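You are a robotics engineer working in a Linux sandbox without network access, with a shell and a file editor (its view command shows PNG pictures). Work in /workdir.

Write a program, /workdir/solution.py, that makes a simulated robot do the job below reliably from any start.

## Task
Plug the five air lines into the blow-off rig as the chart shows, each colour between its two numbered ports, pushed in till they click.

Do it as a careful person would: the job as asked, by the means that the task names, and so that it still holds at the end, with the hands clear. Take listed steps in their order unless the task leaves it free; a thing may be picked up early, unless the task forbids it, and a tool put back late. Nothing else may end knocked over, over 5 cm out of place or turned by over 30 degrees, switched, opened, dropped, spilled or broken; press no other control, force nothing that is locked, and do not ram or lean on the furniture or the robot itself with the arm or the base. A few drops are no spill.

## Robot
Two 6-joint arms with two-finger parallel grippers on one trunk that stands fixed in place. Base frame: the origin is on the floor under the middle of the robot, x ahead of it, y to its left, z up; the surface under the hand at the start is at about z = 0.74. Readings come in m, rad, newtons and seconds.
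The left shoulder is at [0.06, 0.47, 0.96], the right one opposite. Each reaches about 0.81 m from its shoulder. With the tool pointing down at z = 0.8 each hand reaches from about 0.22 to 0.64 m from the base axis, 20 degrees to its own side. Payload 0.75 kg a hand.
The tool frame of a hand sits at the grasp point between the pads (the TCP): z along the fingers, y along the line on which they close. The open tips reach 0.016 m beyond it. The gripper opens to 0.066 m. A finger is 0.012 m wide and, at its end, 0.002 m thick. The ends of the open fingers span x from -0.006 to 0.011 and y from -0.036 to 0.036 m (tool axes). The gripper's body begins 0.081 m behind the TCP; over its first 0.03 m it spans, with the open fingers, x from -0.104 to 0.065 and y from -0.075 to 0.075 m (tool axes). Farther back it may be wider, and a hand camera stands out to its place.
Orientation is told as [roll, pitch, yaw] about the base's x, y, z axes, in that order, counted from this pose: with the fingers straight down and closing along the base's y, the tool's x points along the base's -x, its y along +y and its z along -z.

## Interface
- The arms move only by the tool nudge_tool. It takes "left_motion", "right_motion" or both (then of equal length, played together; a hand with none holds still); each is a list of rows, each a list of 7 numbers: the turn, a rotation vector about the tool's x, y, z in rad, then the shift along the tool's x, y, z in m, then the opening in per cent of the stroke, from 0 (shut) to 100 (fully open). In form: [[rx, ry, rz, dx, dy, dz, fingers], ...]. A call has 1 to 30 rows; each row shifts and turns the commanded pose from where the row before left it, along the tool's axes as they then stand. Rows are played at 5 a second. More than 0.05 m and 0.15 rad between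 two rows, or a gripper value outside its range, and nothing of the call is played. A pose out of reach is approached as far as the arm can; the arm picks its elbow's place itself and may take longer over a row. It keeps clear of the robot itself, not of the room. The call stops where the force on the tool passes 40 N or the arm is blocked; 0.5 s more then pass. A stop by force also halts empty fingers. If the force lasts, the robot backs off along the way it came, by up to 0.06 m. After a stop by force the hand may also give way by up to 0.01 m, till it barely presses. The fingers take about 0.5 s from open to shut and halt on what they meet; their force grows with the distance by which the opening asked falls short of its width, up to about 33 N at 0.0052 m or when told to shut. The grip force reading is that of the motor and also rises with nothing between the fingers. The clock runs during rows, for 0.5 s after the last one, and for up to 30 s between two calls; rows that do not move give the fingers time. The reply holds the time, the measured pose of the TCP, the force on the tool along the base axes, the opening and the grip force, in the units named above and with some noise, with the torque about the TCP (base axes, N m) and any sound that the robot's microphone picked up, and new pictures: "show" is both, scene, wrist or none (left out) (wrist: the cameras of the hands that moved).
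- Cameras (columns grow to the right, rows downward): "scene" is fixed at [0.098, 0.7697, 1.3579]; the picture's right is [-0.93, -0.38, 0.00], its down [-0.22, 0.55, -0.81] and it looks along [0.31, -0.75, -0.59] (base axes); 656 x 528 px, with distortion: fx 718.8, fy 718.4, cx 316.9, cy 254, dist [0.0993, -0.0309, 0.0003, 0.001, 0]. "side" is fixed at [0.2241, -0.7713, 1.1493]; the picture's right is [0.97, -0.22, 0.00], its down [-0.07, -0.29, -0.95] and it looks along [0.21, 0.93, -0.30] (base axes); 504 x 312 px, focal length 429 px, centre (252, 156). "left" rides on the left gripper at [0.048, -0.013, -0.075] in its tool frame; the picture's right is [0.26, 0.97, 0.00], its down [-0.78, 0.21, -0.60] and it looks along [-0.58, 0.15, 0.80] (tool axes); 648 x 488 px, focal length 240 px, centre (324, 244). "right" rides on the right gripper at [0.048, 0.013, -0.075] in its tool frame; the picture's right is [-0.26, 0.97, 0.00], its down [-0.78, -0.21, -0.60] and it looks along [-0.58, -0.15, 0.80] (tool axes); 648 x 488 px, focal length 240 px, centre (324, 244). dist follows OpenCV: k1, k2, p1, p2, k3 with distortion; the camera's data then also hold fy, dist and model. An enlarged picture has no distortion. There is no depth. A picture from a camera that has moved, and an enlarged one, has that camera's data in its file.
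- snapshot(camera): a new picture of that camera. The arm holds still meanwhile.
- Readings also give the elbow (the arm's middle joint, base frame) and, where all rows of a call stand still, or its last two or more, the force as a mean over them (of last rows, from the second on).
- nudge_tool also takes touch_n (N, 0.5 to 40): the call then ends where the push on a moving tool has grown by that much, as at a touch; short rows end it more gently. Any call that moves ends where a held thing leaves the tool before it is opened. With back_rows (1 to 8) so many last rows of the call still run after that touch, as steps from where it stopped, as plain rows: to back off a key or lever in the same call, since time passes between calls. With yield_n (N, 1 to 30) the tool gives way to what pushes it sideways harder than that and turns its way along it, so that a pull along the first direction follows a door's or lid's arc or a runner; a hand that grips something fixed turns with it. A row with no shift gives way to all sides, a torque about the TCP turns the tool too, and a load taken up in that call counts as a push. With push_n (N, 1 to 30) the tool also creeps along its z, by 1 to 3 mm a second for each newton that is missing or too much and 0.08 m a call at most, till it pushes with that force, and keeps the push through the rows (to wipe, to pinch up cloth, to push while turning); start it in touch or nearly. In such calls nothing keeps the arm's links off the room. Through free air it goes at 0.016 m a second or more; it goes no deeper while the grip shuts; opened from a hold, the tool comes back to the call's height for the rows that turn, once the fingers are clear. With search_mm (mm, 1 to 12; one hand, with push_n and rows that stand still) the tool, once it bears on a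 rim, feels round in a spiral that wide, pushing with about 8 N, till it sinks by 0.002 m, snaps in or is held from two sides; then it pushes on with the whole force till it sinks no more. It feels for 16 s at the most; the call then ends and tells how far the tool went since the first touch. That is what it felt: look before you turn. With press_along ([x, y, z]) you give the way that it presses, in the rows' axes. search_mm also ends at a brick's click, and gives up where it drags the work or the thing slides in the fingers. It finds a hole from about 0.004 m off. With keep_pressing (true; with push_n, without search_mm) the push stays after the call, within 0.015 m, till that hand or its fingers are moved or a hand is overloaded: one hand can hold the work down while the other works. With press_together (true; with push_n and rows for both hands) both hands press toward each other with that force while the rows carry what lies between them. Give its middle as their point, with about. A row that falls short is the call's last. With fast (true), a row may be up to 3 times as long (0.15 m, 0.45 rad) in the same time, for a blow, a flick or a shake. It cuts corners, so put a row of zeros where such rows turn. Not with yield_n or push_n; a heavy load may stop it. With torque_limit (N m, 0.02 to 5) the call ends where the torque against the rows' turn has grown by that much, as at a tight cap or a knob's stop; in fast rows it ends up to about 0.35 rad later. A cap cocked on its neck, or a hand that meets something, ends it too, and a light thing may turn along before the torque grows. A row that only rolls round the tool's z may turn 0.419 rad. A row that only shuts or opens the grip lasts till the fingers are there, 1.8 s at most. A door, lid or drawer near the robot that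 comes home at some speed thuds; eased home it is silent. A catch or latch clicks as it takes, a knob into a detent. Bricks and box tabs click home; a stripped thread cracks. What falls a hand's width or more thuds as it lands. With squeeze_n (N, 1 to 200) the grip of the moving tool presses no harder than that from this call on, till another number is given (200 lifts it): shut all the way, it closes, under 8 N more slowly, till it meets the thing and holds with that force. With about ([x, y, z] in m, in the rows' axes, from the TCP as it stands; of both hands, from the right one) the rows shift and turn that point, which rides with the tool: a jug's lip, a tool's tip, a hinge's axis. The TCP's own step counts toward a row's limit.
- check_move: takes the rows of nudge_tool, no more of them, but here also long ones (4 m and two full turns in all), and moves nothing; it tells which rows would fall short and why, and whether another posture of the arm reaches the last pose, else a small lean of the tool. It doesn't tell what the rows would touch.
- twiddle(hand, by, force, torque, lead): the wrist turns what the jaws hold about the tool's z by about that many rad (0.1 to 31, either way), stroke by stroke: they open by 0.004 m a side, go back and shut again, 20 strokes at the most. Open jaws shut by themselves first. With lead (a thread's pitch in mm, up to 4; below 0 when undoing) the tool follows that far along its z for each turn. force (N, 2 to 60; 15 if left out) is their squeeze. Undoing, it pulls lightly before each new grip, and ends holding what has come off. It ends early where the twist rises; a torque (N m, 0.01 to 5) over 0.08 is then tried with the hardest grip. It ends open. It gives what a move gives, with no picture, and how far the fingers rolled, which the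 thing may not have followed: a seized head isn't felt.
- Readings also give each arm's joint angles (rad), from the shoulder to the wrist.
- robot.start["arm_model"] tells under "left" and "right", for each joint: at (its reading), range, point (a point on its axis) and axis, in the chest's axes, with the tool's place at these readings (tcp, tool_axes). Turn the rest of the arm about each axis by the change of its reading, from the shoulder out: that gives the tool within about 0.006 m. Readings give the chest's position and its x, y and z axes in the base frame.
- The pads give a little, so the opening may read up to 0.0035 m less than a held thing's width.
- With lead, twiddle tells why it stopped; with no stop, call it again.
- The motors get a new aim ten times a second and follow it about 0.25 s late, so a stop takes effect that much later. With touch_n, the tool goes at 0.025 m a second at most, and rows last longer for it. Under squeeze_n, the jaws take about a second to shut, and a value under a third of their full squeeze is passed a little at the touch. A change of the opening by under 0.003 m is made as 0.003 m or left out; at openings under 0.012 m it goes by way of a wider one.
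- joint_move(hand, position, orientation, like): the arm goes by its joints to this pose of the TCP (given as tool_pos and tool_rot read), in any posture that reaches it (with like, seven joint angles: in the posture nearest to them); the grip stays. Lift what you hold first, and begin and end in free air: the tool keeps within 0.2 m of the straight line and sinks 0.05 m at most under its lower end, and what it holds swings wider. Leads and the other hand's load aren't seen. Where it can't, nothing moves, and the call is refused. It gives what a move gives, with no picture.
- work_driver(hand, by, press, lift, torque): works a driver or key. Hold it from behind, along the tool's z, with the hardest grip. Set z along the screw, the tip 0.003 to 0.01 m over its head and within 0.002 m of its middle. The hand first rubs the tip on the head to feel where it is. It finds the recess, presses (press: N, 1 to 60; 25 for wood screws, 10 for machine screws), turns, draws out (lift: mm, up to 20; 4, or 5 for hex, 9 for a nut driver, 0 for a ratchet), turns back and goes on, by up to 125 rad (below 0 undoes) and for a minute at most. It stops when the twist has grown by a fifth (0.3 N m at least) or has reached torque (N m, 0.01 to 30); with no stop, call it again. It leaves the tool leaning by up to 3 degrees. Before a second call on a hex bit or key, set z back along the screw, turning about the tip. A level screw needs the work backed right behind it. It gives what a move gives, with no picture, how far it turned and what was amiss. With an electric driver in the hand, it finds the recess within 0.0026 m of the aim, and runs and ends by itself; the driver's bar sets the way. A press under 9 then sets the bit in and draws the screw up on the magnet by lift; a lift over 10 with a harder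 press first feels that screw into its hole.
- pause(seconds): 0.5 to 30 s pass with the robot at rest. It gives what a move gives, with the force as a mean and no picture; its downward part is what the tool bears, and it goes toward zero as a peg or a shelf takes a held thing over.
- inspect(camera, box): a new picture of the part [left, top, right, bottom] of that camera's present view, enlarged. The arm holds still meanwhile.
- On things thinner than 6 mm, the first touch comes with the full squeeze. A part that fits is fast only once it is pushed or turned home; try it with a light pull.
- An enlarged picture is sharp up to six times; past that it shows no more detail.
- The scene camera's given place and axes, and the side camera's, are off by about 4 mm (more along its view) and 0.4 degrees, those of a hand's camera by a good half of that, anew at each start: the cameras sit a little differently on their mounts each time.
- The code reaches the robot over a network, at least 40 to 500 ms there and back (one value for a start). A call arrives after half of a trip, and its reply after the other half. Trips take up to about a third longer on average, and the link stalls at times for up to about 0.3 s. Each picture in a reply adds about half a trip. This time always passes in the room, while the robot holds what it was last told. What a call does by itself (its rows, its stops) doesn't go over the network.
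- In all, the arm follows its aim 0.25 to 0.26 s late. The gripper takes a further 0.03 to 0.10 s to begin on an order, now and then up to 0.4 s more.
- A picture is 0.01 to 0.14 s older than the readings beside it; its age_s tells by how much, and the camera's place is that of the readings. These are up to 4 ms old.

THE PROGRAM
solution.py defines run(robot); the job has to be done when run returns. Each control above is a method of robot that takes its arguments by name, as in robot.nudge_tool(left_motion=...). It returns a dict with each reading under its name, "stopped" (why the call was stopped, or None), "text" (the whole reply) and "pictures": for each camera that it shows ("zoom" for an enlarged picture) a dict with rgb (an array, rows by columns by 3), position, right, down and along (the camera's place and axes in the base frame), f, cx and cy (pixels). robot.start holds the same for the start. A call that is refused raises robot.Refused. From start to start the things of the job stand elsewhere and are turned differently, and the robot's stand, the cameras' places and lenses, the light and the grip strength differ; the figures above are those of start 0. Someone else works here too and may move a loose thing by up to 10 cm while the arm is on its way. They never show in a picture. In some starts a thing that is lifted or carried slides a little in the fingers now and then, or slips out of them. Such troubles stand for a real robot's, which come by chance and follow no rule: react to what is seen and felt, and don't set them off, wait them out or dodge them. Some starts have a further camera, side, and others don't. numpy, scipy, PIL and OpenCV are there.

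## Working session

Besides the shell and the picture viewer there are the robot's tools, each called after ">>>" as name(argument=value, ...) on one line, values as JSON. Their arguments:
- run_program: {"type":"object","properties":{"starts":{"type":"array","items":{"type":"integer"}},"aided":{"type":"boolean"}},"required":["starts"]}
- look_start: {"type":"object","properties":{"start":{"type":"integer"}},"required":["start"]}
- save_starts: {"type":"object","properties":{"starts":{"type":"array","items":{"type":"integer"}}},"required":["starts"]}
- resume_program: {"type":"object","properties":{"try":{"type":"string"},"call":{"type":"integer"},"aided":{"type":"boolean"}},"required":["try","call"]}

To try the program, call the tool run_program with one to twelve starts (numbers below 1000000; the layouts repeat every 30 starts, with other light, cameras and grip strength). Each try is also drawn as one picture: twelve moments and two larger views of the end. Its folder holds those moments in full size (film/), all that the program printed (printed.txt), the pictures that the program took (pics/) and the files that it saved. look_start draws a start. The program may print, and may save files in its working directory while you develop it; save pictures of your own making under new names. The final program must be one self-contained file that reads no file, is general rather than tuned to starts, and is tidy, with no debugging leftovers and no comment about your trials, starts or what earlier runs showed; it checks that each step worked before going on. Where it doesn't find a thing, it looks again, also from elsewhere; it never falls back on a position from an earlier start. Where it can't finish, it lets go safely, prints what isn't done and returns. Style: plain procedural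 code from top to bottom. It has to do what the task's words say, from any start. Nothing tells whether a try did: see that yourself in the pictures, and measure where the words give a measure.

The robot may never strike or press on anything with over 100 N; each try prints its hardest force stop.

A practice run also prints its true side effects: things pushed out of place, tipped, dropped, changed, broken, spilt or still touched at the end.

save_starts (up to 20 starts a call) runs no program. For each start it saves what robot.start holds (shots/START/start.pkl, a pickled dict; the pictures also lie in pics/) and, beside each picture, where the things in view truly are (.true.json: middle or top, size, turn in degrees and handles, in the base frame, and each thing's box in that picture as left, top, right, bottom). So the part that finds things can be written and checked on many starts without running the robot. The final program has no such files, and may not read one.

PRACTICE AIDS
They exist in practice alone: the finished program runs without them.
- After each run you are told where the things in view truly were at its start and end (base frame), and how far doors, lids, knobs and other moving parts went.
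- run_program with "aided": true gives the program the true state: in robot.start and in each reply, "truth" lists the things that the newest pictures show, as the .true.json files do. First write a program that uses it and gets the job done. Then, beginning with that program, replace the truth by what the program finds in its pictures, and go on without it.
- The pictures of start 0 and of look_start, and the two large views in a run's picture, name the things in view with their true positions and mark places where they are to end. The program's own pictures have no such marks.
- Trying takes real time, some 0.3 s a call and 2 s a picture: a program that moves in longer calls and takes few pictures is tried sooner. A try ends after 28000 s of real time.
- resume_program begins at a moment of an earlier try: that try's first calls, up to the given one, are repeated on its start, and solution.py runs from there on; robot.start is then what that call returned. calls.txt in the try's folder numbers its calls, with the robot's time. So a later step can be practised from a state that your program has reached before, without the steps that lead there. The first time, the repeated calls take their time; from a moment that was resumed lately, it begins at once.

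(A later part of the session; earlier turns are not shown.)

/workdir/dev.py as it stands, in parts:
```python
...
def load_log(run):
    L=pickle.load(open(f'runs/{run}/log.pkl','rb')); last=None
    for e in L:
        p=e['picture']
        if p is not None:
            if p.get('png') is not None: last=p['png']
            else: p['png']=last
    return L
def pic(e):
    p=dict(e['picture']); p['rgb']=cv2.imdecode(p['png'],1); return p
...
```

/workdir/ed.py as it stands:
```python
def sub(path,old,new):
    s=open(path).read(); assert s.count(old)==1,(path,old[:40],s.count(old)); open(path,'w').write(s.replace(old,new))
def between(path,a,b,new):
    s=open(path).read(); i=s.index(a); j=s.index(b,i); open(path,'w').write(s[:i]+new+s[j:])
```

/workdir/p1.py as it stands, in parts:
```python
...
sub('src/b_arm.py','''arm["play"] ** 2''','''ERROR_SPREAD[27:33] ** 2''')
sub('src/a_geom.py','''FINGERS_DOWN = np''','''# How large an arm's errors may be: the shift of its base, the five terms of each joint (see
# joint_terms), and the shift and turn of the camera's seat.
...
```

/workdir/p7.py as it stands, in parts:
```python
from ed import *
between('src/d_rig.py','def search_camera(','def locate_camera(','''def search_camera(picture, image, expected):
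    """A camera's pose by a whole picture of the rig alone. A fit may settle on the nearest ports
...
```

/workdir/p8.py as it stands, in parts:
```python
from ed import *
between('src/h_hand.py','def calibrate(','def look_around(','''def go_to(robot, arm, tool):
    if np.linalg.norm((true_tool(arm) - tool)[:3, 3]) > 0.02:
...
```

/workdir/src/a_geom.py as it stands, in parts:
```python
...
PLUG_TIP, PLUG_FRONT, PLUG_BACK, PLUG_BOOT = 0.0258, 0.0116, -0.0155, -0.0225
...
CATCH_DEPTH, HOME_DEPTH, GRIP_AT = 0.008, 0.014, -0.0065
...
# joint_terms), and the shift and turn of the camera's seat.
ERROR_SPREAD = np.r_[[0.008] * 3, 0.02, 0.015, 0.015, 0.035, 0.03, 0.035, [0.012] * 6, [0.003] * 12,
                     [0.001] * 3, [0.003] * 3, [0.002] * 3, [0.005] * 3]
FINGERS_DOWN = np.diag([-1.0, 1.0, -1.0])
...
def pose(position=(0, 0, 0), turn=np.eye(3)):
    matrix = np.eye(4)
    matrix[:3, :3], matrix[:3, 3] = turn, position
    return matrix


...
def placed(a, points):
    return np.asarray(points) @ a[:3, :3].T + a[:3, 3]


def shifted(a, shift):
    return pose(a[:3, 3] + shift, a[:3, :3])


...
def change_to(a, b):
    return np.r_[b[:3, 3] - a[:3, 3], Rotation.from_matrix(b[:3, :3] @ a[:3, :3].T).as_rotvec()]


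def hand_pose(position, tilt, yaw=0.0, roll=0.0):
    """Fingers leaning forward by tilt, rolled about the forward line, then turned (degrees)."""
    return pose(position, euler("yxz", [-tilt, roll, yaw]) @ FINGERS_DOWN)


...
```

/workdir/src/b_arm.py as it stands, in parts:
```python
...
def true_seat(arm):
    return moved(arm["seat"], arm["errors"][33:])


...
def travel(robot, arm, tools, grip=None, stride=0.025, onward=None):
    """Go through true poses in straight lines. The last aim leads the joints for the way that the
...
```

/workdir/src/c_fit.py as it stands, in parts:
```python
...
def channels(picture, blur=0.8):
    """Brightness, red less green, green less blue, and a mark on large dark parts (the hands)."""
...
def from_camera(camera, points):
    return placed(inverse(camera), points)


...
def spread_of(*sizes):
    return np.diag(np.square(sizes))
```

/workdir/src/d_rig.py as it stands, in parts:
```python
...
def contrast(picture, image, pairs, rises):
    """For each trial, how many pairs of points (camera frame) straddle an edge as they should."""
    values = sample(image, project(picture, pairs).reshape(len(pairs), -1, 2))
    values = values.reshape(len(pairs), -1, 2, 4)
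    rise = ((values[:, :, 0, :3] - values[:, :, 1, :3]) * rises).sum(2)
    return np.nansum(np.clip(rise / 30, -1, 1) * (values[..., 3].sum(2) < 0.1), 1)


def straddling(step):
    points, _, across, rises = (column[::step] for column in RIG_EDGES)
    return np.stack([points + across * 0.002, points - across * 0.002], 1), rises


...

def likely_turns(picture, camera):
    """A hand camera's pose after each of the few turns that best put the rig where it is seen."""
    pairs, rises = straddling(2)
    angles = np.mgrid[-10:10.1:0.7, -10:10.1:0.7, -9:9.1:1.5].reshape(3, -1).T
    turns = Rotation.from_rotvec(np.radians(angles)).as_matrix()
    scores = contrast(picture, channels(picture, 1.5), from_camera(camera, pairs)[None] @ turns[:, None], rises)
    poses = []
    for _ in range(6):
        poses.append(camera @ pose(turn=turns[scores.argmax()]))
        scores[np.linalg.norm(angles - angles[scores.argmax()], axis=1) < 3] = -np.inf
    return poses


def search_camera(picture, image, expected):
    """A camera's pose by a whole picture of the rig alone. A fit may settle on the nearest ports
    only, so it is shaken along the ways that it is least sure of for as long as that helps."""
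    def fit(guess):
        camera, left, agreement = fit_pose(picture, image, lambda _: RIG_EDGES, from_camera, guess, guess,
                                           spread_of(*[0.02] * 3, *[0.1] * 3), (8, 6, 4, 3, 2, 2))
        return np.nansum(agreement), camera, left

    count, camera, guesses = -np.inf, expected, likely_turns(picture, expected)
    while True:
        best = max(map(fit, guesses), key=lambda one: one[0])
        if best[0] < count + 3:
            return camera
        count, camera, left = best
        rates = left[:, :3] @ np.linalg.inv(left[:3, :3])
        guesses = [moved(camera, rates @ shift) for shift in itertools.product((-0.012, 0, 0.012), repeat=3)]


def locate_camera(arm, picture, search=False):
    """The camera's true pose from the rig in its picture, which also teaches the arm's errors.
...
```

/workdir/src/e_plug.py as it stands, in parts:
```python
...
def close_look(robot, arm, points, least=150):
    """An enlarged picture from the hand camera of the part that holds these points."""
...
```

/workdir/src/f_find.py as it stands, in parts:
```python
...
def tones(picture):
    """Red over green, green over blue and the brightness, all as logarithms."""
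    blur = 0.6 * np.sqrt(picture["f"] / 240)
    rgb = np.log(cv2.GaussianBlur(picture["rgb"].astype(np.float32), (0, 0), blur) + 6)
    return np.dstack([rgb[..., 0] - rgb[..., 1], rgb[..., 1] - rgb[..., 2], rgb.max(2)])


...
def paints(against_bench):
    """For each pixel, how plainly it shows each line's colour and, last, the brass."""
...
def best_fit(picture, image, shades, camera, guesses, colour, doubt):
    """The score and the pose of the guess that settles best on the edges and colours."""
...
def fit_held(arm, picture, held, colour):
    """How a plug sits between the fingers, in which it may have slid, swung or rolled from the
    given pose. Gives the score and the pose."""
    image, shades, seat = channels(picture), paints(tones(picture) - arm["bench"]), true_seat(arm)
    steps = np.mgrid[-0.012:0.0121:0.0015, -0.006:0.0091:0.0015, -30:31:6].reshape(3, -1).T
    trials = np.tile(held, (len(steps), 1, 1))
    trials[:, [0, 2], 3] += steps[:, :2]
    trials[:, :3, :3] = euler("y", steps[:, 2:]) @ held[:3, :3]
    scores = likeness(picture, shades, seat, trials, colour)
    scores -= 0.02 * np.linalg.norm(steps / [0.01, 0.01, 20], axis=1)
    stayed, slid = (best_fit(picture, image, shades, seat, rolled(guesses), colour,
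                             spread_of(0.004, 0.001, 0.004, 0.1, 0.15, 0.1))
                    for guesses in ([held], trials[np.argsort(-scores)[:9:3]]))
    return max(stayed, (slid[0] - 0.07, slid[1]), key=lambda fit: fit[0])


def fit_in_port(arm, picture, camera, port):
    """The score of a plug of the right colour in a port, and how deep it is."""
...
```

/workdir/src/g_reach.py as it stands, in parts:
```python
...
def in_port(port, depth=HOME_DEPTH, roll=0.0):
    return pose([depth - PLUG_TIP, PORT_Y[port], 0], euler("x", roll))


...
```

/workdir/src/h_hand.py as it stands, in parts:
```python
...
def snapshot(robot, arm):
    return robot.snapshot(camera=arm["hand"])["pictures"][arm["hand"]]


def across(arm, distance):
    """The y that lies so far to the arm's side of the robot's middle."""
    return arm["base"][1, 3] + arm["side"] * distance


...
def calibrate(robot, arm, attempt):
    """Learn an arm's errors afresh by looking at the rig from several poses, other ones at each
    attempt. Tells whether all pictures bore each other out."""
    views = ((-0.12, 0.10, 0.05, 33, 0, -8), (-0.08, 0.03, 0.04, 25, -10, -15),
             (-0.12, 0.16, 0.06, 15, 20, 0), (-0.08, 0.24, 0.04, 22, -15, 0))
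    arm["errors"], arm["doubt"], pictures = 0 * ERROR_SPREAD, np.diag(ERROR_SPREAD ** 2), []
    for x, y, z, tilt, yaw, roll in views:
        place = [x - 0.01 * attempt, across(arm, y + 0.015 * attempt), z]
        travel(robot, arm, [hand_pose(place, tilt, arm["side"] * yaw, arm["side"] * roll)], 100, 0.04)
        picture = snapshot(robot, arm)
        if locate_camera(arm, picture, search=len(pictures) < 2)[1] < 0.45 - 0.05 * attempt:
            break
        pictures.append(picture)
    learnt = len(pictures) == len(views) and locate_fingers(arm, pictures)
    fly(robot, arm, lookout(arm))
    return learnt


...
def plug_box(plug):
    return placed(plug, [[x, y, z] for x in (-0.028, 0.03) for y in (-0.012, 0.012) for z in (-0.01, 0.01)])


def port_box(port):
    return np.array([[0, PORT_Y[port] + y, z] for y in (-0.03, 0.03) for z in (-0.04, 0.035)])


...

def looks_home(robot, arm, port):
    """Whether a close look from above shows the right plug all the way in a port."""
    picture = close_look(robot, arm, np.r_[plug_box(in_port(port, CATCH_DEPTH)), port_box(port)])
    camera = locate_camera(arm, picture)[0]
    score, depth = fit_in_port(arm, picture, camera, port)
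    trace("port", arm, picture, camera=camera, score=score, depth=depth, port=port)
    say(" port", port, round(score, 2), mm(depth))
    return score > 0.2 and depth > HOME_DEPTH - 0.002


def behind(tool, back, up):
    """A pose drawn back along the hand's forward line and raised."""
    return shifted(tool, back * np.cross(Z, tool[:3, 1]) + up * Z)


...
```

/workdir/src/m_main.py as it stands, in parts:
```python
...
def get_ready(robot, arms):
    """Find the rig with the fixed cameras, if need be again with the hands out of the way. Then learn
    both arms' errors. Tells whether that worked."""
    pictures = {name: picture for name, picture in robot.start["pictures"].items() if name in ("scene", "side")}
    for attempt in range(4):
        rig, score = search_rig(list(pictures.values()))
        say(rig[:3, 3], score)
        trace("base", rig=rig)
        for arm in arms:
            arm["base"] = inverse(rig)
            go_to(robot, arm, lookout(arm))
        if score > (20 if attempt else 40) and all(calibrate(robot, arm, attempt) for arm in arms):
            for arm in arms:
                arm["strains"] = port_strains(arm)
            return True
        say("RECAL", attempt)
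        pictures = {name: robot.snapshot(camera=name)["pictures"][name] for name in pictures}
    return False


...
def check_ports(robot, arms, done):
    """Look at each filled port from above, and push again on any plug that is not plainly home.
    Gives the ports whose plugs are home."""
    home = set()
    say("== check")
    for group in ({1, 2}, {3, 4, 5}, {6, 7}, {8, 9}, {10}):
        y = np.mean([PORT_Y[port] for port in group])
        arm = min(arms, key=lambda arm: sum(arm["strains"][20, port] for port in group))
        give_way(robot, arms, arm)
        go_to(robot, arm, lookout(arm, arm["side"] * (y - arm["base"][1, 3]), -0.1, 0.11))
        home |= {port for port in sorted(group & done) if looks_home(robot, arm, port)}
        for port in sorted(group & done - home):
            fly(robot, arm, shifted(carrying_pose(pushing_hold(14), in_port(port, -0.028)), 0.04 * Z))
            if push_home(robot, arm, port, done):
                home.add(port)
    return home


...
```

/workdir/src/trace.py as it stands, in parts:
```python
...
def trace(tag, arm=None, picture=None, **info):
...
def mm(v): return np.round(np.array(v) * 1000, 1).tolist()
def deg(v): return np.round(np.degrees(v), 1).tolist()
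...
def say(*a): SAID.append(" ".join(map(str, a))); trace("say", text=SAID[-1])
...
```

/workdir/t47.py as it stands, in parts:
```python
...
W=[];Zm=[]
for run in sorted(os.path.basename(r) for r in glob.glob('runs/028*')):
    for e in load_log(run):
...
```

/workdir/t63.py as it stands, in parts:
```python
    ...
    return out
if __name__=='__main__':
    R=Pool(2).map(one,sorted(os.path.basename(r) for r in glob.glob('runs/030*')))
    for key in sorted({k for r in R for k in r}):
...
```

View /workdir/v/a.png

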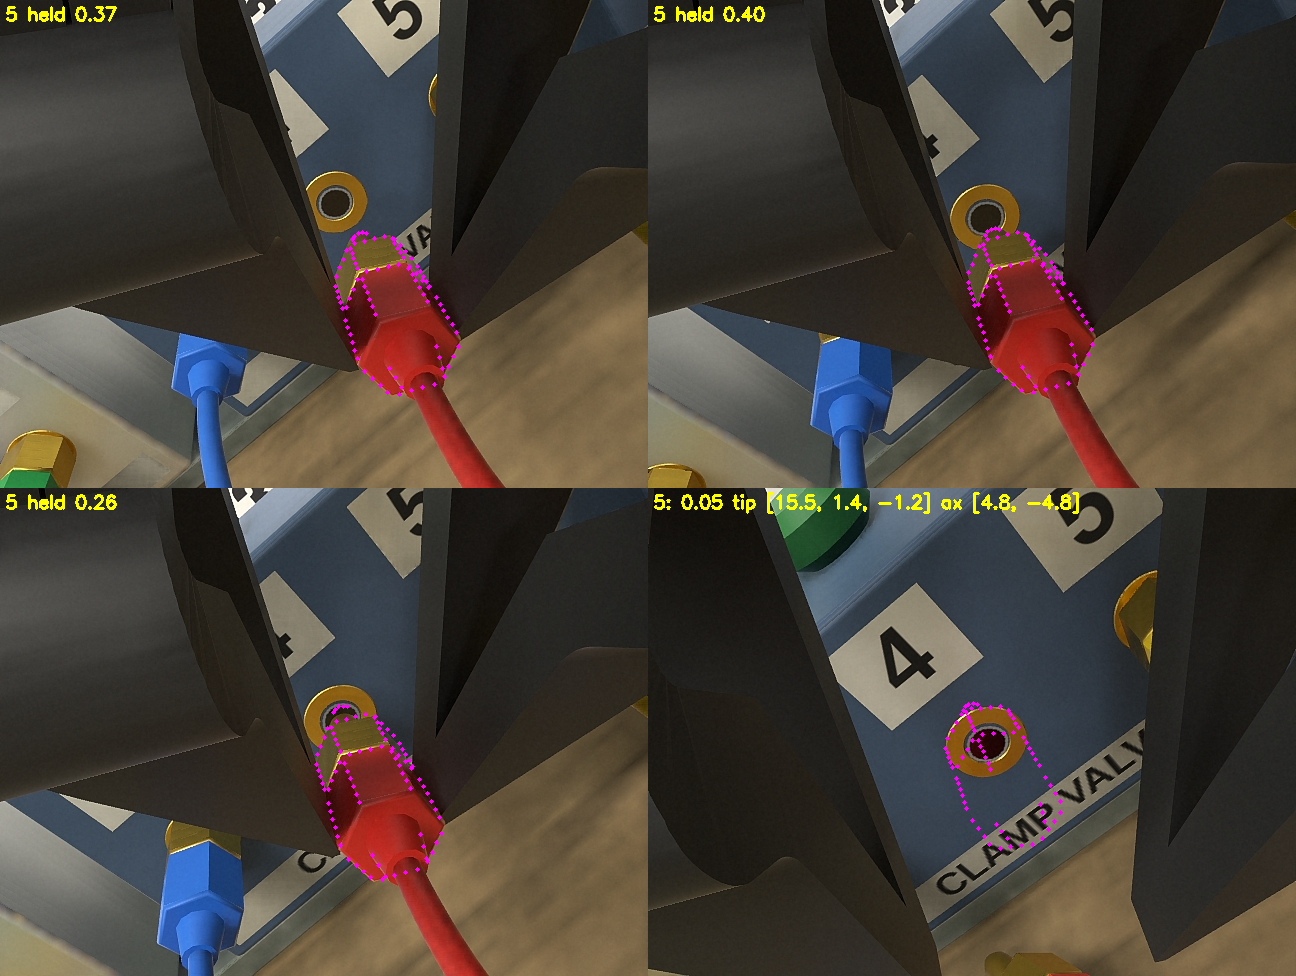

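```bash
cd /workdir && cat > t65.py <<'E'
from dev import *
import glob,os
from multiprocessing import Pool
def one(run):
    cv2.setNumThreads(1)
    L=load_log(run); out=[]; prev=None; turn=-1
    for i,e in enumerate(L):
        if e['tag']=='turn': prev=None; turn+=1
        if e['tag']!='held': continue
        if e['port'] and prev is not None and prev['port']:
            ch=change_to(e['before'],e['plug'])
            tipch=placed(e['plug'],X*PLUG_TIP)-placed(e['before'],X*PLUG_TIP)
            lat=np.linalg.norm(tipch-e['plug'][:3,0]*(tipch@e['plug'][:3,0]))
            if lat>0.0006:
                p=pic(e); arm=e['arm']
                image, shades, seat = channels(p), paints(tones(p) - arm["bench"]), true_seat(arm)
                s,q=best_fit(p,image,shades,seat,[e['before']],e['colour'],spread_of(*[0.0001]*3,*[0.004]*3))
                out.append((run,turn,e['colour'],e['port'],round(prev['score'],2),round(e['score'],2),round(s,2),mm(lat),mm(ch[:3]),deg(ch[3:])))
            else: out.append(None)
        prev=e
    return out
if __name__=='__main__':
    R=sum(Pool(2).map(one,sorted(os.path.basename(r) for r in glob.glob('runs/030*')+glob.glob('runs/028*'))),[])
    print(len(R))
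    for r in R:
        if r: print(*r)
E
OMP_NUM_THREADS=1 python3 t65.py
```

```text
425
028_start10 8 red 4 0.41 0.44 0.21 2.9 [0.1, 0.0, 0.5] [1.0, 5.4, -0.7]
028_start10 8 red 4 0.38 0.46 0.29 2.3 [0.0, -0.0, 0.5] [-1.3, 4.1, 0.4]
028_start10 9 yellow 9 0.58 0.47 0.49 0.7 [-0.1, -0.0, -0.0] [-0.1, -1.5, -0.2]
028_start19 7 red 8 0.42 0.38 0.39 1.2 [-1.2, 0.2, 1.7] [0.6, 0.0, -1.4]
030_start46 7 yellow 9 0.64 0.5 0.47 0.7 [-0.1, 0.0, 0.1] [-0.2, -1.6, -0.4]
030_start47 5 red 4 0.4 0.26 0.31 1.0 [-1.1, -0.3, 1.4] [0.6, -4.0, -0.4]
```

```bash
cd /workdir && cat > p9.py <<'E'
from ed import *
sub('src/a_geom.py',"""ERROR_SPREAD = np.r_[[0.008] * 3, 0.02, 0.015, 0.015, 0.035, 0.03, 0.035, [0.012] * 6, [0.003] * 12,
                     [0.001] * 3, [0.003] * 3, [0.002] * 3, [0.005] * 3]""",
"""ERROR_SPREAD = np.r_[0.008, 0.012, 0.008, 0.02, 0.015, 0.015, 0.035, 0.03, 0.035, [0.012] * 6,
                     [0.003] * 12, [0.001] * 3, [0.003] * 3, [0.002] * 3, [0.005] * 3]""")
between('src/d_rig.py','def likely_turns','def search_camera','''def likely_cameras(picture, expected):
    """A hand camera's pose after each of the few shifts and turns that best put the rig where it is seen."""
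    image, (pairs, rises), cameras = channels(picture, 1.5), straddling(2), []
    angles = np.mgrid[-10:10.1:0.7, -10:10.1:0.7, -9:9.1:1.5].reshape(3, -1).T
    turns = Rotation.from_rotvec(np.radians(angles)).as_matrix()
    for aside in (-0.022, 0, 0.022):
        camera = shifted(expected, aside * Y)
        scores = contrast(picture, image, from_camera(camera, pairs)[None] @ turns[:, None], rises)
        for _ in range(4):
            cameras.append(camera @ pose(turn=turns[scores.argmax()]))
            scores[np.linalg.norm(angles - angles[scores.argmax()], axis=1) < 3] = -np.inf
    return cameras


''')
sub('src/d_rig.py','likely_turns(picture, expected)','likely_cameras(picture, expected)')
between('src/h_hand.py','    views = ((-0.12, 0.10','        pictures.append(picture)','''    views = ((-0.155, 0.06, 0.17, 15, -10, 0), (-0.12, 0.10, 0.05, 33, 0, -8), (-0.08, 0.03, 0.04, 25, -10, -15),
             (-0.12, 0.16, 0.06, 15, 20, 0), (-0.08, 0.24, 0.04, 22, -15, 0))
    arm["errors"], arm["doubt"], pictures = 0 * ERROR_SPREAD, np.diag(ERROR_SPREAD ** 2), []
    for x, y, z, tilt, yaw, roll in views:
        place = [x - 0.008 * attempt, across(arm, y + (0, 0.015, -0.015, 0.03, 0.045)[attempt]), z]
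        travel(robot, arm, [hand_pose(place, tilt, arm["side"] * yaw, arm["side"] * roll)], 100, 0.04)
        picture = snapshot(robot, arm)
        if locate_camera(arm, picture, search=len(pictures) < 2)[1] < 0.45 - 0.025 * attempt:
            break
''')
sub('src/m_main.py','for attempt in range(4):','for attempt in range(5):')
sub('src/f_find.py','''    return max(stayed, (slid[0] - 0.07, slid[1]), key=lambda fit: fit[0])''',
'''    still = best_fit(picture, image, shades, seat, [held], colour, spread_of(*[0.0001] * 3, *[0.004] * 3))
    return max((still[0] - 0.02, still[1]), stayed, (slid[0] - 0.07, slid[1]), key=lambda fit: fit[0])''')
between('src/h_hand.py','def looks_home','def behind(','''def depth_in_port(robot, arm, port):
    """How deep a close look from above shows the right plug in a port; 0 if it shows none."""
    picture = close_look(robot, arm, np.r_[plug_box(in_port(port, CATCH_DEPTH)), port_box(port)])
    camera = locate_camera(arm, picture)[0]
    score, depth = fit_in_port(arm, picture, camera, port)
    trace("port", arm, picture, camera=camera, score=score, depth=depth, port=port)
    say(" port", port, round(score, 2), mm(depth))
    return depth if score > 0.2 else 0


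''')
sub('src/m_main.py','''    """Look at each filled port from above, and push again on any plug that is not plainly home.
    Gives the ports whose plugs are home."""''','''    """Look at each port from above, and push again on any plug that is not plainly home. Gives the
    ports whose plugs are home."""''')
sub('src/m_main.py','''        home |= {port for port in sorted(group & done) if looks_home(robot, arm, port)}
''','''        depths = {port: depth_in_port(robot, arm, port) for port in sorted(group)}
        done |= {port for port in group if depths[port] > CATCH_DEPTH - 0.003}
        home |= {port for port in group if depths[port] > HOME_DEPTH - 0.002}
''')
E
python3 p9.py && ./build.sh && cat summ.py
```

```text
import sys,re
for r in sys.argv[1:]:
    t=open(f'/workdir/runs/{r}/say.txt').read(); print(r)
    outs=[]
    for b in t.split('\n== ')[1:]:
        L=b.split('\n'); h=L[0].split(); out='check' if h[0]=='check' else f'{h[0]}:{h[2]}{h[3][0]}{h[5]}'+('/'+h[6] if h[6]!='0' else '')+(' '+h[4].upper() if h[4]!='plug' else '')
        prev=None; last=''
        for l in L[1:]:
            w=l.split()
            if not w: continue
            if w[0]=='port': out+=' P%s:%s/%s'%(w[1],w[2],w[3])
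            elif w[0]=='feed': prev='f'+w[1][1:-1]
            elif w[0].startswith('push'):
                if 'snap' in l: out+=' +'+w[0][4:]
                last=w[0][4:]+'@'+w[1][1:-1]
            elif w[0]=='NOCLICK': out+=' NO('+last+')'; last=''
            elif w[0] in('STOP','NOENTRY'): out+=' '+w[0]
            elif w[0]=='TROUBLE': out+=' !'+' '.join(w[2:])[:34]
            elif w[0]=='look': out+=' L'
            elif w[0]=='back' and prev: out+=' '+prev; prev=None
        outs.append(out)
    print('   '+' | '.join(outs))
```

>>> run_program(starts=[38,56,57,58,59,61,65,69,72,78,85,87], aided=true)

```text
start 38: the program ran to its end; ended at 1306 s after 672 calls; force stops 4, the hardest at 40 N; side effects: none; picture: runs/031_start38/film.png
truly, at the start (base frame, m): green air line middle [0.311, 0.236, 0.744]; green air plug middle [0.424, 0.283, 0.747], turned 102.0 degrees; green air plug middle [0.434, 0.237, 0.747], turned 100.0 degrees; blue air line middle [0.35, 0.174, 0.744]; blue air plug middle [0.471, 0.184, 0.747], turned 86.0 degrees; blue air plug middle [0.469, 0.136, 0.747], turned 86.0 degrees; yellow air line middle [0.38, 0.017, 0.743]; yellow air plug middle [0.503, 0.026, 0.747], turned 83.0 degrees; yellow air plug middle [0.497, -0.021, 0.747], turned 83.0 degrees; red air line middle [0.38, -0.087, 0.743]; red air plug middle [0.502, -0.077, 0.747], turned 84.0 degrees; red air plug middle [0.497, -0.124, 0.747], turned 84.0 degrees; black air line middle [0.382, -0.181, 0.743]; black air plug middle [0.504, -0.196, 0.747], turned 72.0 degrees; black air plug middle [0.489, -0.242, 0.747], turned 72.0 degrees; bored steel block middle [0.342, -0.385, 0.758], turned -87.0 degrees
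truly, at the end (base frame, m): green air line middle [0.421, 0.14, 0.761]; green air plug middle [0.531, 0.24, 0.78], turned 90.0 degrees; green air plug middle [0.531, 0.041, 0.78], turned 88.0 degrees; blue air line middle [0.414, 0.236, 0.766]; blue air plug middle [0.531, 0.28, 0.78], turned 91.0 degrees; blue air plug middle [0.531, 0.18, 0.78], turned 90.0 degrees; yellow air line middle [0.447, -0.011, 0.765]; yellow air plug middle [0.531, 0.1, 0.78], turned 90.0 degrees; yellow air plug middle [0.531, -0.12, 0.78], turned 90.0 degrees; red air line middle [0.422, 0.041, 0.76]; red air plug middle [0.531, 0.14, 0.78], turned 90.0 degrees; red air plug middle [0.531, -0.062, 0.78], turned 90.0 degrees; black air line middle [0.434, -0.131, 0.761]; black air plug middle [0.531, 0.0, 0.78], turned 90.0 degrees; black air plug middle [0.531, -0.264, 0.78], turned 90.0 degrees; bored steel block middle [0.342, -0.385, 0.758], turned -87.0 degrees
All ten plugs are home.
NOCLICK 7; NOCLICK 7; NOCLICK 7; NOCLICK 7

start 56: the program ran to its end; ended at 1085 s after 622 calls; force stops 2, the hardest at 40 N; side effects: none; picture: runs/031_start56/film.png
truly, at the start (base frame, m): green air line middle [0.382, 0.19, 0.743]; green air plug middle [0.477, 0.269, 0.747], turned 118.0 degrees; green air plug middle [0.5, 0.226, 0.747], turned 118.0 degrees; blue air line middle [0.369, 0.089, 0.743]; blue air plug middle [0.483, 0.136, 0.747], turned 100.0 degrees; blue air plug middle [0.492, 0.089, 0.747], turned 101.0 degrees; yellow air line middle [0.318, 0.065, 0.744]; yellow air plug middle [0.437, 0.038, 0.747], turned 69.0 degrees; yellow air plug middle [0.42, -0.006, 0.747], turned 65.0 degrees; red air line middle [0.391, -0.074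, 0.743]; red air plug middle [0.512, -0.095, 0.747], turned 69.0 degrees; red air plug middle [0.495, -0.14, 0.747], turned 69.0 degrees; black air line middle [0.311, -0.239, 0.743]; black air plug middle [0.431, -0.208, 0.747], turned 93.0 degrees; black air plug middle [0.433, -0.256, 0.747], turned 93.0 degrees; bored steel block middle [0.342, -0.385, 0.758], turned -87.0 degrees
truly, at the end (base frame, m): green air line middle [0.423, 0.152, 0.762]; green air plug middle [0.531, 0.24, 0.78], turned 90.0 degrees; green air plug middle [0.531, 0.04, 0.78], turned 89.0 degrees; blue air line middle [0.419, 0.206, 0.761]; blue air plug middle [0.531, 0.28, 0.78], turned 90.0 degrees; blue air plug middle [0.531, 0.18, 0.78], turned 90.0 degrees; yellow air line middle [0.429, 0.001, 0.762]; yellow air plug middle [0.531, 0.1, 0.78], turned 90.0 degrees; yellow air plug middle [0.531, -0.12, 0.78], turned 90.0 degrees; red air line middle [0.422, 0.034, 0.761]; red air plug middle [0.531, 0.14, 0.78], turned 90.0 degrees; red air plug middle [0.531, -0.062, 0.78], turned 91.0 degrees; black air line middle [0.434, -0.13, 0.762]; black air plug middle [0.531, 0.0, 0.78], turned 92.0 degrees; black air plug middle [0.532, -0.264, 0.78], turned 90.0 degrees; bored steel block middle [0.342, -0.385, 0.758], turned -87.0 degrees
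All ten plugs are home.
NOCLICK 5

start 57: the program ran to its end; ended at 1090 s after 660 calls; force stops 3, the hardest at 46 N; side effects: none; picture: runs/031_start57/film.png
truly, at the start (base frame, m): green air line middle [0.382, 0.15, 0.743]; green air plug middle [0.475, 0.232, 0.747], turned 120.0 degrees; green air plug middle [0.499, 0.19, 0.747], turned 120.0 degrees; blue air line middle [0.313, 0.093, 0.744]; blue air plug middle [0.431, 0.129, 0.747], turned 96.0 degrees; blue air plug middle [0.435, 0.081, 0.747], turned 96.0 degrees; yellow air line middle [0.364, -0.001, 0.743]; yellow air plug middle [0.482, 0.008, 0.747], turned 91.0 degrees; yellow air plug middle [0.483, -0.04, 0.747], turned 92.0 degrees; red air line middle [0.303, -0.109, 0.743]; red air plug middle [0.407, -0.043, 0.747], turned 111.0 degrees; red air plug middle [0.424, -0.088, 0.747], turned 111.0 degrees; black air line middle [0.386, -0.297, 0.743]; black air plug middle [0.473, -0.209, 0.747], turned 124.0 degrees; black air plug middle [0.5, -0.248, 0.747], turned 124.0 degrees; bored steel block middle [0.342, -0.385, 0.758], turned -87.0 degrees
truly, at the end (base frame, m): green air line middle [0.457, 0.167, 0.764]; green air plug middle [0.531, 0.24, 0.78], turned 90.0 degrees; green air plug middle [0.531, 0.041, 0.78], turned 88.0 degrees; blue air line middle [0.416, 0.216, 0.76]; blue air plug middle [0.531, 0.28, 0.78], turned 90.0 degrees; blue air plug middle [0.531, 0.18, 0.78], turned 90.0 degrees; yellow air line middle [0.455, -0.012, 0.768]; yellow air plug middle [0.531, 0.1, 0.78], turned 90.0 degrees; yellow air plug middle [0.531, -0.12, 0.78], turned 90.0 degrees; red air line middle [0.432, 0.039, 0.758]; red air plug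 middle [0.531, 0.14, 0.78], turned 90.0 degrees; red air plug middle [0.531, -0.062, 0.78], turned 91.0 degrees; black air line middle [0.434, -0.13, 0.762]; black air plug middle [0.531, 0.0, 0.78], turned 91.0 degrees; black air plug middle [0.532, -0.264, 0.78], turned 90.0 degrees; bored steel block middle [0.342, -0.385, 0.758], turned -87.0 degrees
Trying again: the plug sits badly in the hand
All ten plugs are home.
NOENTRY 3; NOCLICK 6; NOCLICK 6

start 58: the program ran to its end; ended at 1048 s after 671 calls; force stops 3, the hardest at 40 N; side effects: none; picture: runs/031_start58/film.png
truly, at the start (base frame, m): green air line middle [0.275, 0.298, 0.743]; green air plug middle [0.398, 0.291, 0.747], turned 75.0 degrees; green air plug middle [0.386, 0.245, 0.747], turned 75.0 degrees; blue air line middle [0.366, 0.15, 0.743]; blue air plug middle [0.475, 0.208, 0.747], turned 107.0 degrees; blue air plug middle [0.488, 0.162, 0.747], turned 107.0 degrees; yellow air line middle [0.375, 0.054, 0.743]; yellow air plug middle [0.494, 0.085, 0.747], turned 93.0 degrees; yellow air plug middle [0.497, 0.037, 0.747], turned 93.0 degrees; red air line middle [0.373, -0.042, 0.743]; red air plug middle [0.493, -0.014, 0.747], turned 92.0 degrees; red air plug middle [0.495, -0.062, 0.747], turned 92.0 degrees; black air line middle [0.391, -0.213, 0.743]; black air plug middle [0.503, -0.162, 0.747], turned 103.0 degrees; black air plug middle [0.514, -0.208, 0.747], turned 103.0 degrees; bored steel block middle [0.342, -0.335, 0.758], turned -87.0 degrees
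truly, at the end (base frame, m): green air line middle [0.422, 0.19, 0.76]; green air plug middle [0.531, 0.29, 0.78], turned 90.0 degrees; green air plug middle [0.531, 0.09, 0.78], turned 89.0 degrees; blue air line middle [0.413, 0.278, 0.761]; blue air plug middle [0.531, 0.33, 0.78], turned 90.0 degrees; blue air plug middle [0.531, 0.23, 0.78], turned 90.0 degrees; yellow air line middle [0.428, 0.05, 0.76]; yellow air plug middle [0.531, 0.15, 0.78], turned 90.0 degrees; yellow air plug middle [0.531, -0.07, 0.78], turned 90.0 degrees; red air line middle [0.423, 0.078, 0.762]; red air plug middle [0.531, 0.19, 0.78], turned 90.0 degrees; red air plug middle [0.531, -0.012, 0.78], turned 90.0 degrees; black air line middle [0.434, -0.08, 0.762]; black air plug middle [0.531, 0.05, 0.78], turned 90.0 degrees; black air plug middle [0.531, -0.214, 0.78], turned 90.0 degrees; bored steel block middle [0.342, -0.335, 0.758], turned -87.0 degrees
All ten plugs are home.
NOCLICK 7; NOCLICK 7; NOCLICK 7; NOCLICK 7

start 59: the program ran to its end; ended at 1068 s after 578 calls; force stops 0; side effects: none; picture: runs/031_start59/film.png
truly, at the start (base frame, m): green air line middle [0.331, 0.218, 0.743]; green air plug middle [0.451, 0.246, 0.747], turned 92.0 degrees; green air plug middle [0.452, 0.198, 0.747], turned 92.0 degrees; blue air line middle [0.383, 0.106, 0.743]; blue air plug middle [0.505, 0.124, 0.747], turned 88.0 degrees; blue air plug middle [0.503, 0.076, 0.747], turned 88.0 degrees; yellow air line middle [0.371, 0.014, 0.743]; yellow air plug middle [0.494, 0.024, 0.747], turned 83.0 degrees; yellow air plug middle [0.488, -0.024, 0.747], turned 83.0 degrees; red air line middle [0.299, -0.094, 0.743]; red air plug middle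 [0.418, -0.06, 0.747], turned 95.0 degrees; red air plug middle [0.422, -0.108, 0.747], turned 95.0 degrees; black air line middle [0.366, -0.207, 0.743]; black air plug middle [0.483, -0.169, 0.747], turned 97.0 degrees; black air plug middle [0.489, -0.216, 0.747], turned 97.0 degrees; bored steel block middle [0.342, -0.385, 0.758], turned -87.0 degrees
truly, at the end (base frame, m): green air line middle [0.423, 0.146, 0.761]; green air plug middle [0.531, 0.24, 0.78], turned 91.0 degrees; green air plug middle [0.531, 0.04, 0.78], turned 89.0 degrees; blue air line middle [0.436, 0.179, 0.764]; blue air plug middle [0.531, 0.28, 0.78], turned 90.0 degrees; blue air plug middle [0.531, 0.18, 0.78], turned 90.0 degrees; yellow air line middle [0.425, -0.008, 0.761]; yellow air plug middle [0.531, 0.1, 0.78], turned 90.0 degrees; yellow air plug middle [0.531, -0.12, 0.78], turned 90.0 degrees; red air line middle [0.423, 0.037, 0.758]; red air plug middle [0.531, 0.14, 0.78], turned 90.0 degrees; red air plug middle [0.531, -0.062, 0.78], turned 90.0 degrees; black air line middle [0.434, -0.131, 0.761]; black air plug middle [0.531, 0.0, 0.78], turned 91.0 degrees; black air plug middle [0.531, -0.264, 0.78], turned 90.0 degrees; bored steel block middle [0.342, -0.385, 0.758], turned -87.0 degrees
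Trying again: the fingers missed the plug
All ten plugs are home.

start 61: the program ran to its end; ended at 1377 s after 644 calls; force stops 1, the hardest at 40 N; side effects: none; picture: runs/031_start61/film.png
truly, at the start (base frame, m): green air line middle [0.397, 0.27, 0.743]; green air plug middle [0.518, 0.251, 0.747], turned 70.0 degrees; green air plug middle [0.502, 0.205, 0.747], turned 70.0 degrees; blue air line middle [0.361, 0.133, 0.743]; blue air plug middle [0.484, 0.119, 0.747], turned 72.0 degrees; blue air plug middle [0.469, 0.073, 0.747], turned 72.0 degrees; yellow air line middle [0.371, 0.008, 0.743]; yellow air plug middle [0.493, 0.025, 0.747], turned 87.0 degrees; yellow air plug middle [0.491, -0.023, 0.747], turned 87.0 degrees; red air line middle [0.356, -0.083, 0.743]; red air plug middle [0.478, -0.067, 0.747], turned 86.0 degrees; red air plug middle [0.475, -0.115, 0.747], turned 86.0 degrees; black air line middle [0.381, -0.217, 0.743]; black air plug middle [0.494, -0.167, 0.747], turned 102.0 degrees; black air plug middle [0.504, -0.214, 0.747], turned 102.0 degrees; bored steel block middle [0.342, -0.385, 0.758], turned -87.0 degrees
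truly, at the end (base frame, m): green air line middle [0.422, 0.145, 0.762]; green air plug middle [0.531, 0.24, 0.78], turned 90.0 degrees; green air plug middle [0.531, 0.04, 0.78], turned 89.0 degrees; blue air line middle [0.43, 0.184, 0.762]; blue air plug middle [0.531, 0.28, 0.78], turned 90.0 degrees; blue air plug middle [0.531, 0.18, 0.78], turned 91.0 degrees; yellow air line middle [0.436, 0.019, 0.763]; yellow air plug middle [0.531, 0.1, 0.78], turned 90.0 degrees; yellow air plug middle [0.531, -0.12, 0.78], turned 89.0 degrees; red air line middle [0.422, 0.039, 0.762]; red air plug middle [0.531, 0.14, 0.78], turned 90.0 degrees; red air plug middle [0.531, -0.062, 0.78], turned 90.0 degrees; black air line middle [0.434, -0.13, 0.762]; black air plug middle [0.531, 0.0, 0.78], turned 91.0 degrees; black air plug middle [0.532, -0.264, 0.78], turned 90.0 degrees; bored steel block middle [0.342, -0.385, 0.758], turned -87.0 degrees
All ten plugs are home.

start 65: the program ran to its end; ended at 878 s after 577 calls; force stops 0; side effects: none; picture: runs/031_start65/film.png
truly, at the start (base frame, m): green air line middle [0.296, 0.379, 0.744]; green air plug middle [0.411, 0.331, 0.747], turned 56.0 degrees; green air plug middle [0.382, 0.291, 0.747], turned 58.0 degrees; blue air line middle [0.348, 0.309, 0.743]; blue air plug middle [0.466, 0.275, 0.747], turned 62.0 degrees; blue air plug middle [0.444, 0.232, 0.747], turned 62.0 degrees; yellow air line middle [0.329, 0.068, 0.743]; yellow air plug middle [0.416, 0.155, 0.747], turned 123.0 degrees; yellow air plug middle [0.443, 0.115, 0.747], turned 123.0 degrees; red air line middle [0.315, -0.015, 0.744]; red air plug middle [0.425, 0.036, 0.747], turned 104.0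 degrees; red air plug middle [0.441, -0.009, 0.747], turned 97.0 degrees; black air line middle [0.316, -0.075, 0.744]; black air plug middle [0.432, -0.12, 0.747], turned 57.0 degrees; black air plug middle [0.404, -0.161, 0.747], turned 59.0 degrees; bored steel block middle [0.292, -0.285, 0.758], turned -87.0 degrees
truly, at the end (base frame, m): green air line middle [0.387, 0.251, 0.761]; green air plug middle [0.481, 0.34, 0.78], turned 90.0 degrees; green air plug middle [0.481, 0.14, 0.78], turned 89.0 degrees; blue air line middle [0.383, 0.283, 0.763]; blue air plug middle [0.481, 0.38, 0.78], turned 90.0 degrees; blue air plug middle [0.481, 0.28, 0.78], turned 91.0 degrees; yellow air line middle [0.39, 0.117, 0.764]; yellow air plug middle [0.481, 0.2, 0.78], turned 90.0 degrees; yellow air plug middle [0.481, -0.02, 0.78], turned 90.0 degrees; red air line middle [0.383, 0.136, 0.76]; red air plug middle [0.481, 0.24, 0.78], turned 90.0 degrees; red air plug middle [0.481, 0.038, 0.78], turned 89.0 degrees; black air line middle [0.392, -0.008, 0.767]; black air plug middle [0.481, 0.1, 0.78], turned 90.0 degrees; black air plug middle [0.482, -0.164, 0.78], turned 90.0 degrees; bored steel block middle [0.292, -0.285, 0.758], turned -87.0 degrees
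All ten plugs are home.

start 69: the program ran to its end; ended at 844 s after 559 calls; force stops 0; side effects: none; picture: runs/031_start69/film.png
truly, at the start (base frame, m): green air line middle [0.348, 0.194, 0.743]; green air plug middle [0.468, 0.211, 0.747], turned 93.0 degrees; green air plug middle [0.468, 0.163, 0.747], turned 82.0 degrees; blue air line middle [0.368, 0.113, 0.743]; blue air plug middle [0.491, 0.11, 0.747], turned 77.0 degrees; blue air plug middle [0.481, 0.063, 0.747], turned 77.0 degrees; yellow air line middle [0.352, -0.099, 0.743]; yellow air plug middle [0.456, -0.033, 0.747], turned 111.0 degrees; yellow air plug middle [0.473, -0.078, 0.747], turned 111.0 degrees; red air line middle [0.311, -0.176, 0.743]; red air plug middle [0.428, -0.137, 0.747], turned 97.0 degrees; red air plug middle [0.434, -0.185, 0.747], turned 97.0 degrees; black air line middle [0.303, -0.23, 0.744]; black air plug middle [0.425, -0.243, 0.747], turned 73.0 degrees; black air plug middle [0.411, -0.289, 0.747], turned 73.0 degrees; bored steel block middle [0.342, -0.435, 0.758], turned -87.0 degrees
truly, at the end (base frame, m): green air line middle [0.425, 0.107, 0.763]; green air plug middle [0.531, 0.19, 0.78], turned 90.0 degrees; green air plug middle [0.531, -0.01, 0.78], turned 89.0 degrees; blue air line middle [0.416, 0.164, 0.761]; blue air plug middle [0.531, 0.23, 0.78], turned 90.0 degrees; blue air plug middle [0.531, 0.13, 0.78], turned 89.0 degrees; yellow air line middle [0.428, -0.048, 0.764]; yellow air plug middle [0.531, 0.05, 0.78], turned 91.0 degrees; yellow air plug middle [0.531, -0.17, 0.78], turned 89.0 degrees; red air line middle [0.422, -0.016, 0.761]; red air plug middle [0.531, 0.09, 0.78],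 turned 90.0 degrees; red air plug middle [0.531, -0.112, 0.78], turned 90.0 degrees; black air line middle [0.434, -0.181, 0.762]; black air plug middle [0.531, -0.05, 0.78], turned 90.0 degrees; black air plug middle [0.531, -0.314, 0.78], turned 90.0 degrees; bored steel block middle [0.342, -0.435, 0.758], turned -87.0 degrees
All ten plugs are home.

start 72: the program ran to its end; ended at 857 s after 576 calls; force stops 0; side effects: none; picture: runs/031_start72/film.png
truly, at the start (base frame, m): green air line middle [0.331, 0.285, 0.743]; green air plug middle [0.453, 0.297, 0.747], turned 85.0 degrees; green air plug middle [0.449, 0.25, 0.747], turned 85.0 degrees; blue air line middle [0.319, 0.21, 0.743]; blue air plug middle [0.442, 0.206, 0.747], turned 77.0 degrees; blue air plug middle [0.431, 0.159, 0.747], turned 77.0 degrees; yellow air line middle [0.327, -0.02, 0.743]; yellow air plug middle [0.434, 0.041, 0.747], turned 109.0 degrees; yellow air plug middle [0.449, -0.005, 0.747], turned 109.0 degrees; red air line middle [0.298, -0.099, 0.743]; red air plug middle [0.421, -0.092, 0.747], turned 82.0 degrees; red air plug middle [0.415, -0.14, 0.747], turned 82.0 degrees; black air line middle [0.275, -0.198, 0.743]; black air plug middle [0.398, -0.186, 0.747], turned 84.0 degrees; black air plug middle [0.393, -0.234, 0.747], turned 84.0 degrees; bored steel block middle [0.292, -0.385, 0.758], turned -87.0 degrees
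truly, at the end (base frame, m): green air line middle [0.372, 0.142, 0.762]; green air plug middle [0.481, 0.24, 0.78], turned 90.0 degrees; green air plug middle [0.481, 0.04, 0.78], turned 89.0 degrees; blue air line middle [0.364, 0.234, 0.76]; blue air plug middle [0.481, 0.28, 0.78], turned 90.0 degrees; blue air plug middle [0.481, 0.18, 0.78], turned 90.0 degrees; yellow air line middle [0.377, -0.001, 0.761]; yellow air plug middle [0.481, 0.1, 0.78], turned 90.0 degrees; yellow air plug middle [0.481, -0.12, 0.78], turned 90.0 degrees; red air line middle [0.373, 0.028, 0.76]; red air plug middle [0.481, 0.14, 0.78], turned 90.0 degrees; red air plug middle [0.481, -0.062, 0.78], turned 90.0 degrees; black air line middle [0.383, -0.13, 0.764]; black air plug middle [0.481, 0.0, 0.78], turned 92.0 degrees; black air plug middle [0.481, -0.264, 0.78], turned 89.0 degrees; bored steel block middle [0.292, -0.385, 0.758], turned -87.0 degrees
All ten plugs are home.

start 78: the program ran to its end; ended at 1044 s after 614 calls; force stops 1, the hardest at 40 N; side effects: none; picture: runs/031_start78/film.png
truly, at the start (base frame, m): green air line middle [0.275, 0.185, 0.743]; green air plug middle [0.396, 0.158, 0.747], turned 66.0 degrees; green air plug middle [0.376, 0.114, 0.747], turned 66.0 degrees; blue air line middle [0.283, 0.034, 0.743]; blue air plug middle [0.413, 0.035, 0.747], turned 85.0 degrees; blue air plug middle [0.392, -0.003, 0.747], turned 85.0 degrees; yellow air line middle [0.321, -0.052, 0.743]; yellow air plug middle [0.442, -0.077, 0.747], turned 66.0 degrees; yellow air plug middle [0.422, -0.12, 0.747], turned 65.0 degrees; red air line middle [0.273, -0.15, 0.743]; red air plug middle [0.388, -0.195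, 0.747], turned 58.0 degrees; red air plug middle [0.363, -0.236, 0.747], turned 58.0 degrees; black air line middle [0.3, -0.287, 0.743]; black air plug middle [0.423, -0.292, 0.747], turned 77.0 degrees; black air plug middle [0.412, -0.338, 0.747], turned 77.0 degrees; bored steel block middle [0.292, -0.485, 0.758], turned -87.0 degrees
truly, at the end (base frame, m): green air line middle [0.413, 0.085, 0.775]; green air plug middle [0.481, 0.14, 0.78], turned 89.0 degrees; green air plug middle [0.481, -0.06, 0.78], turned 89.0 degrees; blue air line middle [0.368, 0.122, 0.767]; blue air plug middle [0.481, 0.18, 0.78], turned -90.0 degrees; blue air plug middle [0.481, 0.08, 0.78], turned 91.0 degrees; yellow air line middle [0.377, -0.11, 0.757]; yellow air plug middle [0.481, 0.0, 0.78], turned 91.0 degrees; yellow air plug middle [0.481, -0.22, 0.78], turned 90.0 degrees; red air line middle [0.372, -0.061, 0.761]; red air plug middle [0.481, 0.04, 0.78], turned 91.0 degrees; red air plug middle [0.481, -0.162, 0.78], turned 90.0 degrees; black air line middle [0.384, -0.231, 0.762]; black air plug middle [0.481, -0.1, 0.78], turned 91.0 degrees; black air plug middle [0.481, -0.364, 0.78], turned 90.0 degrees; bored steel block middle [0.292, -0.485, 0.758], turned -87.0 degrees
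Trying again: the plug sits badly in the hand
Trying again: the fingers missed the plug
All ten plugs are home.
NOCLICK 5

start 85: the program ran to its end; ended at 1046 s after 609 calls; force stops 0; side effects: none; picture: runs/031_start85/film.png
truly, at the start (base frame, m): green air line middle [0.33, 0.088, 0.744]; green air plug middle [0.434, 0.154, 0.747], turned 111.0 degrees; green air plug middle [0.451, 0.11, 0.747], turned 110.0 degrees; blue air line middle [0.342, 0.02, 0.744]; blue air plug middle [0.466, 0.023, 0.747], turned 83.0 degrees; blue air plug middle [0.457, -0.024, 0.747], turned 78.0 degrees; yellow air line middle [0.292, -0.103, 0.743]; yellow air plug middle [0.41, -0.069, 0.747], turned 95.0 degrees; yellow air plug middle [0.414, -0.117, 0.747], turned 95.0 degrees; red air line middle [0.276, -0.24, 0.744]; red air plug middle [0.395, -0.202, 0.747], turned 99.0 degrees; red air plug middle [0.396, -0.248, 0.747], turned 99.0 degrees; black air line middle [0.307, -0.304, 0.744]; black air plug middle [0.426, -0.337, 0.747], turned 65.0 degrees; black air plug middle [0.404, -0.38, 0.747], turned 61.0 degrees; bored steel block middle [0.382, -0.495, 0.758], turned -174.0 degrees
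truly, at the end (base frame, m): green air line middle [0.402, 0.08, 0.768]; green air plug middle [0.481, 0.14, 0.78], turned 90.0 degrees; green air plug middle [0.481, -0.059, 0.78], turned 88.0 degrees; blue air line middle [0.381, 0.11, 0.763]; blue air plug middle [0.481, 0.18, 0.78], turned 91.0 degrees; blue air plug middle [0.481, 0.08, 0.78], turned 90.0 degrees; yellow air line middle [0.375, -0.11, 0.76]; yellow air plug middle [0.481, 0.0, 0.78], turned 91.0 degrees; yellow air plug middle [0.481, -0.22, 0.78], turned 90.0 degrees; red air line middle [0.372, -0.063, 0.763]; red air plug middle [0.481, 0.04, 0.78], turned 90.0 degrees; red air plug middle [0.481, -0.162, 0.78], turned 90.0 degrees; black air line middle [0.385, -0.226, 0.766]; black air plug middle [0.481, -0.1, 0.78], turned 90.0 degrees; black air plug middle [0.481, -0.364, 0.78], turned -90.0 degrees; bored steel block middle [0.292, -0.485, 0.758], turned -87.0 degrees
Trying again: the plug sits badly in the hand
All ten plugs are home.

start 87: the program ran to its end; ended at 931 s after 603 calls; force stops 0; side effects: none; picture: runs/031_start87/film.png
truly, at the start (base frame, m): green air line middle [0.382, 0.15, 0.743]; green air plug middle [0.475, 0.232, 0.747], turned 120.0 degrees; green air plug middle [0.499, 0.19, 0.747], turned 120.0 degrees; blue air line middle [0.313, 0.093, 0.744]; blue air plug middle [0.431, 0.129, 0.747], turned 96.0 degrees; blue air plug middle [0.435, 0.081, 0.747], turned 96.0 degrees; yellow air line middle [0.364, -0.001, 0.743]; yellow air plug middle [0.482, 0.008, 0.747], turned 91.0 degrees; yellow air plug middle [0.483, -0.04, 0.747], turned 92.0 degrees; red air line middle [0.303, -0.109, 0.743]; red air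 plug middle [0.407, -0.043, 0.747], turned 111.0 degrees; red air plug middle [0.424, -0.088, 0.747], turned 111.0 degrees; black air line middle [0.386, -0.297, 0.743]; black air plug middle [0.473, -0.209, 0.747], turned 124.0 degrees; black air plug middle [0.5, -0.248, 0.747], turned 124.0 degrees; bored steel block middle [0.342, -0.385, 0.758], turned -87.0 degrees
truly, at the end (base frame, m): green air line middle [0.441, 0.173, 0.769]; green air plug middle [0.531, 0.24, 0.78], turned 90.0 degrees; green air plug middle [0.531, 0.04, 0.78], turned 90.0 degrees; blue air line middle [0.414, 0.22, 0.76]; blue air plug middle [0.531, 0.28, 0.78], turned 91.0 degrees; blue air plug middle [0.531, 0.18, 0.78], turned 90.0 degrees; yellow air line middle [0.426, -0.002, 0.761]; yellow air plug middle [0.531, 0.1, 0.78], turned 90.0 degrees; yellow air plug middle [0.531, -0.12, 0.78], turned 90.0 degrees; red air line middle [0.422, 0.038, 0.76]; red air plug middle [0.531, 0.14, 0.78], turned 90.0 degrees; red air plug middle [0.531, -0.062, 0.78], turned 90.0 degrees; black air line middle [0.434, -0.131, 0.761]; black air plug middle [0.531, 0.0, 0.78], turned 91.0 degrees; black air plug middle [0.532, -0.264, 0.78], turned 90.0 degrees; bored steel block middle [0.342, -0.385, 0.758], turned -87.0 degrees
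Trying again: the plug sits badly in the hand
Trying again: the port is out of reach as the plug sits
All ten plugs are home.
```

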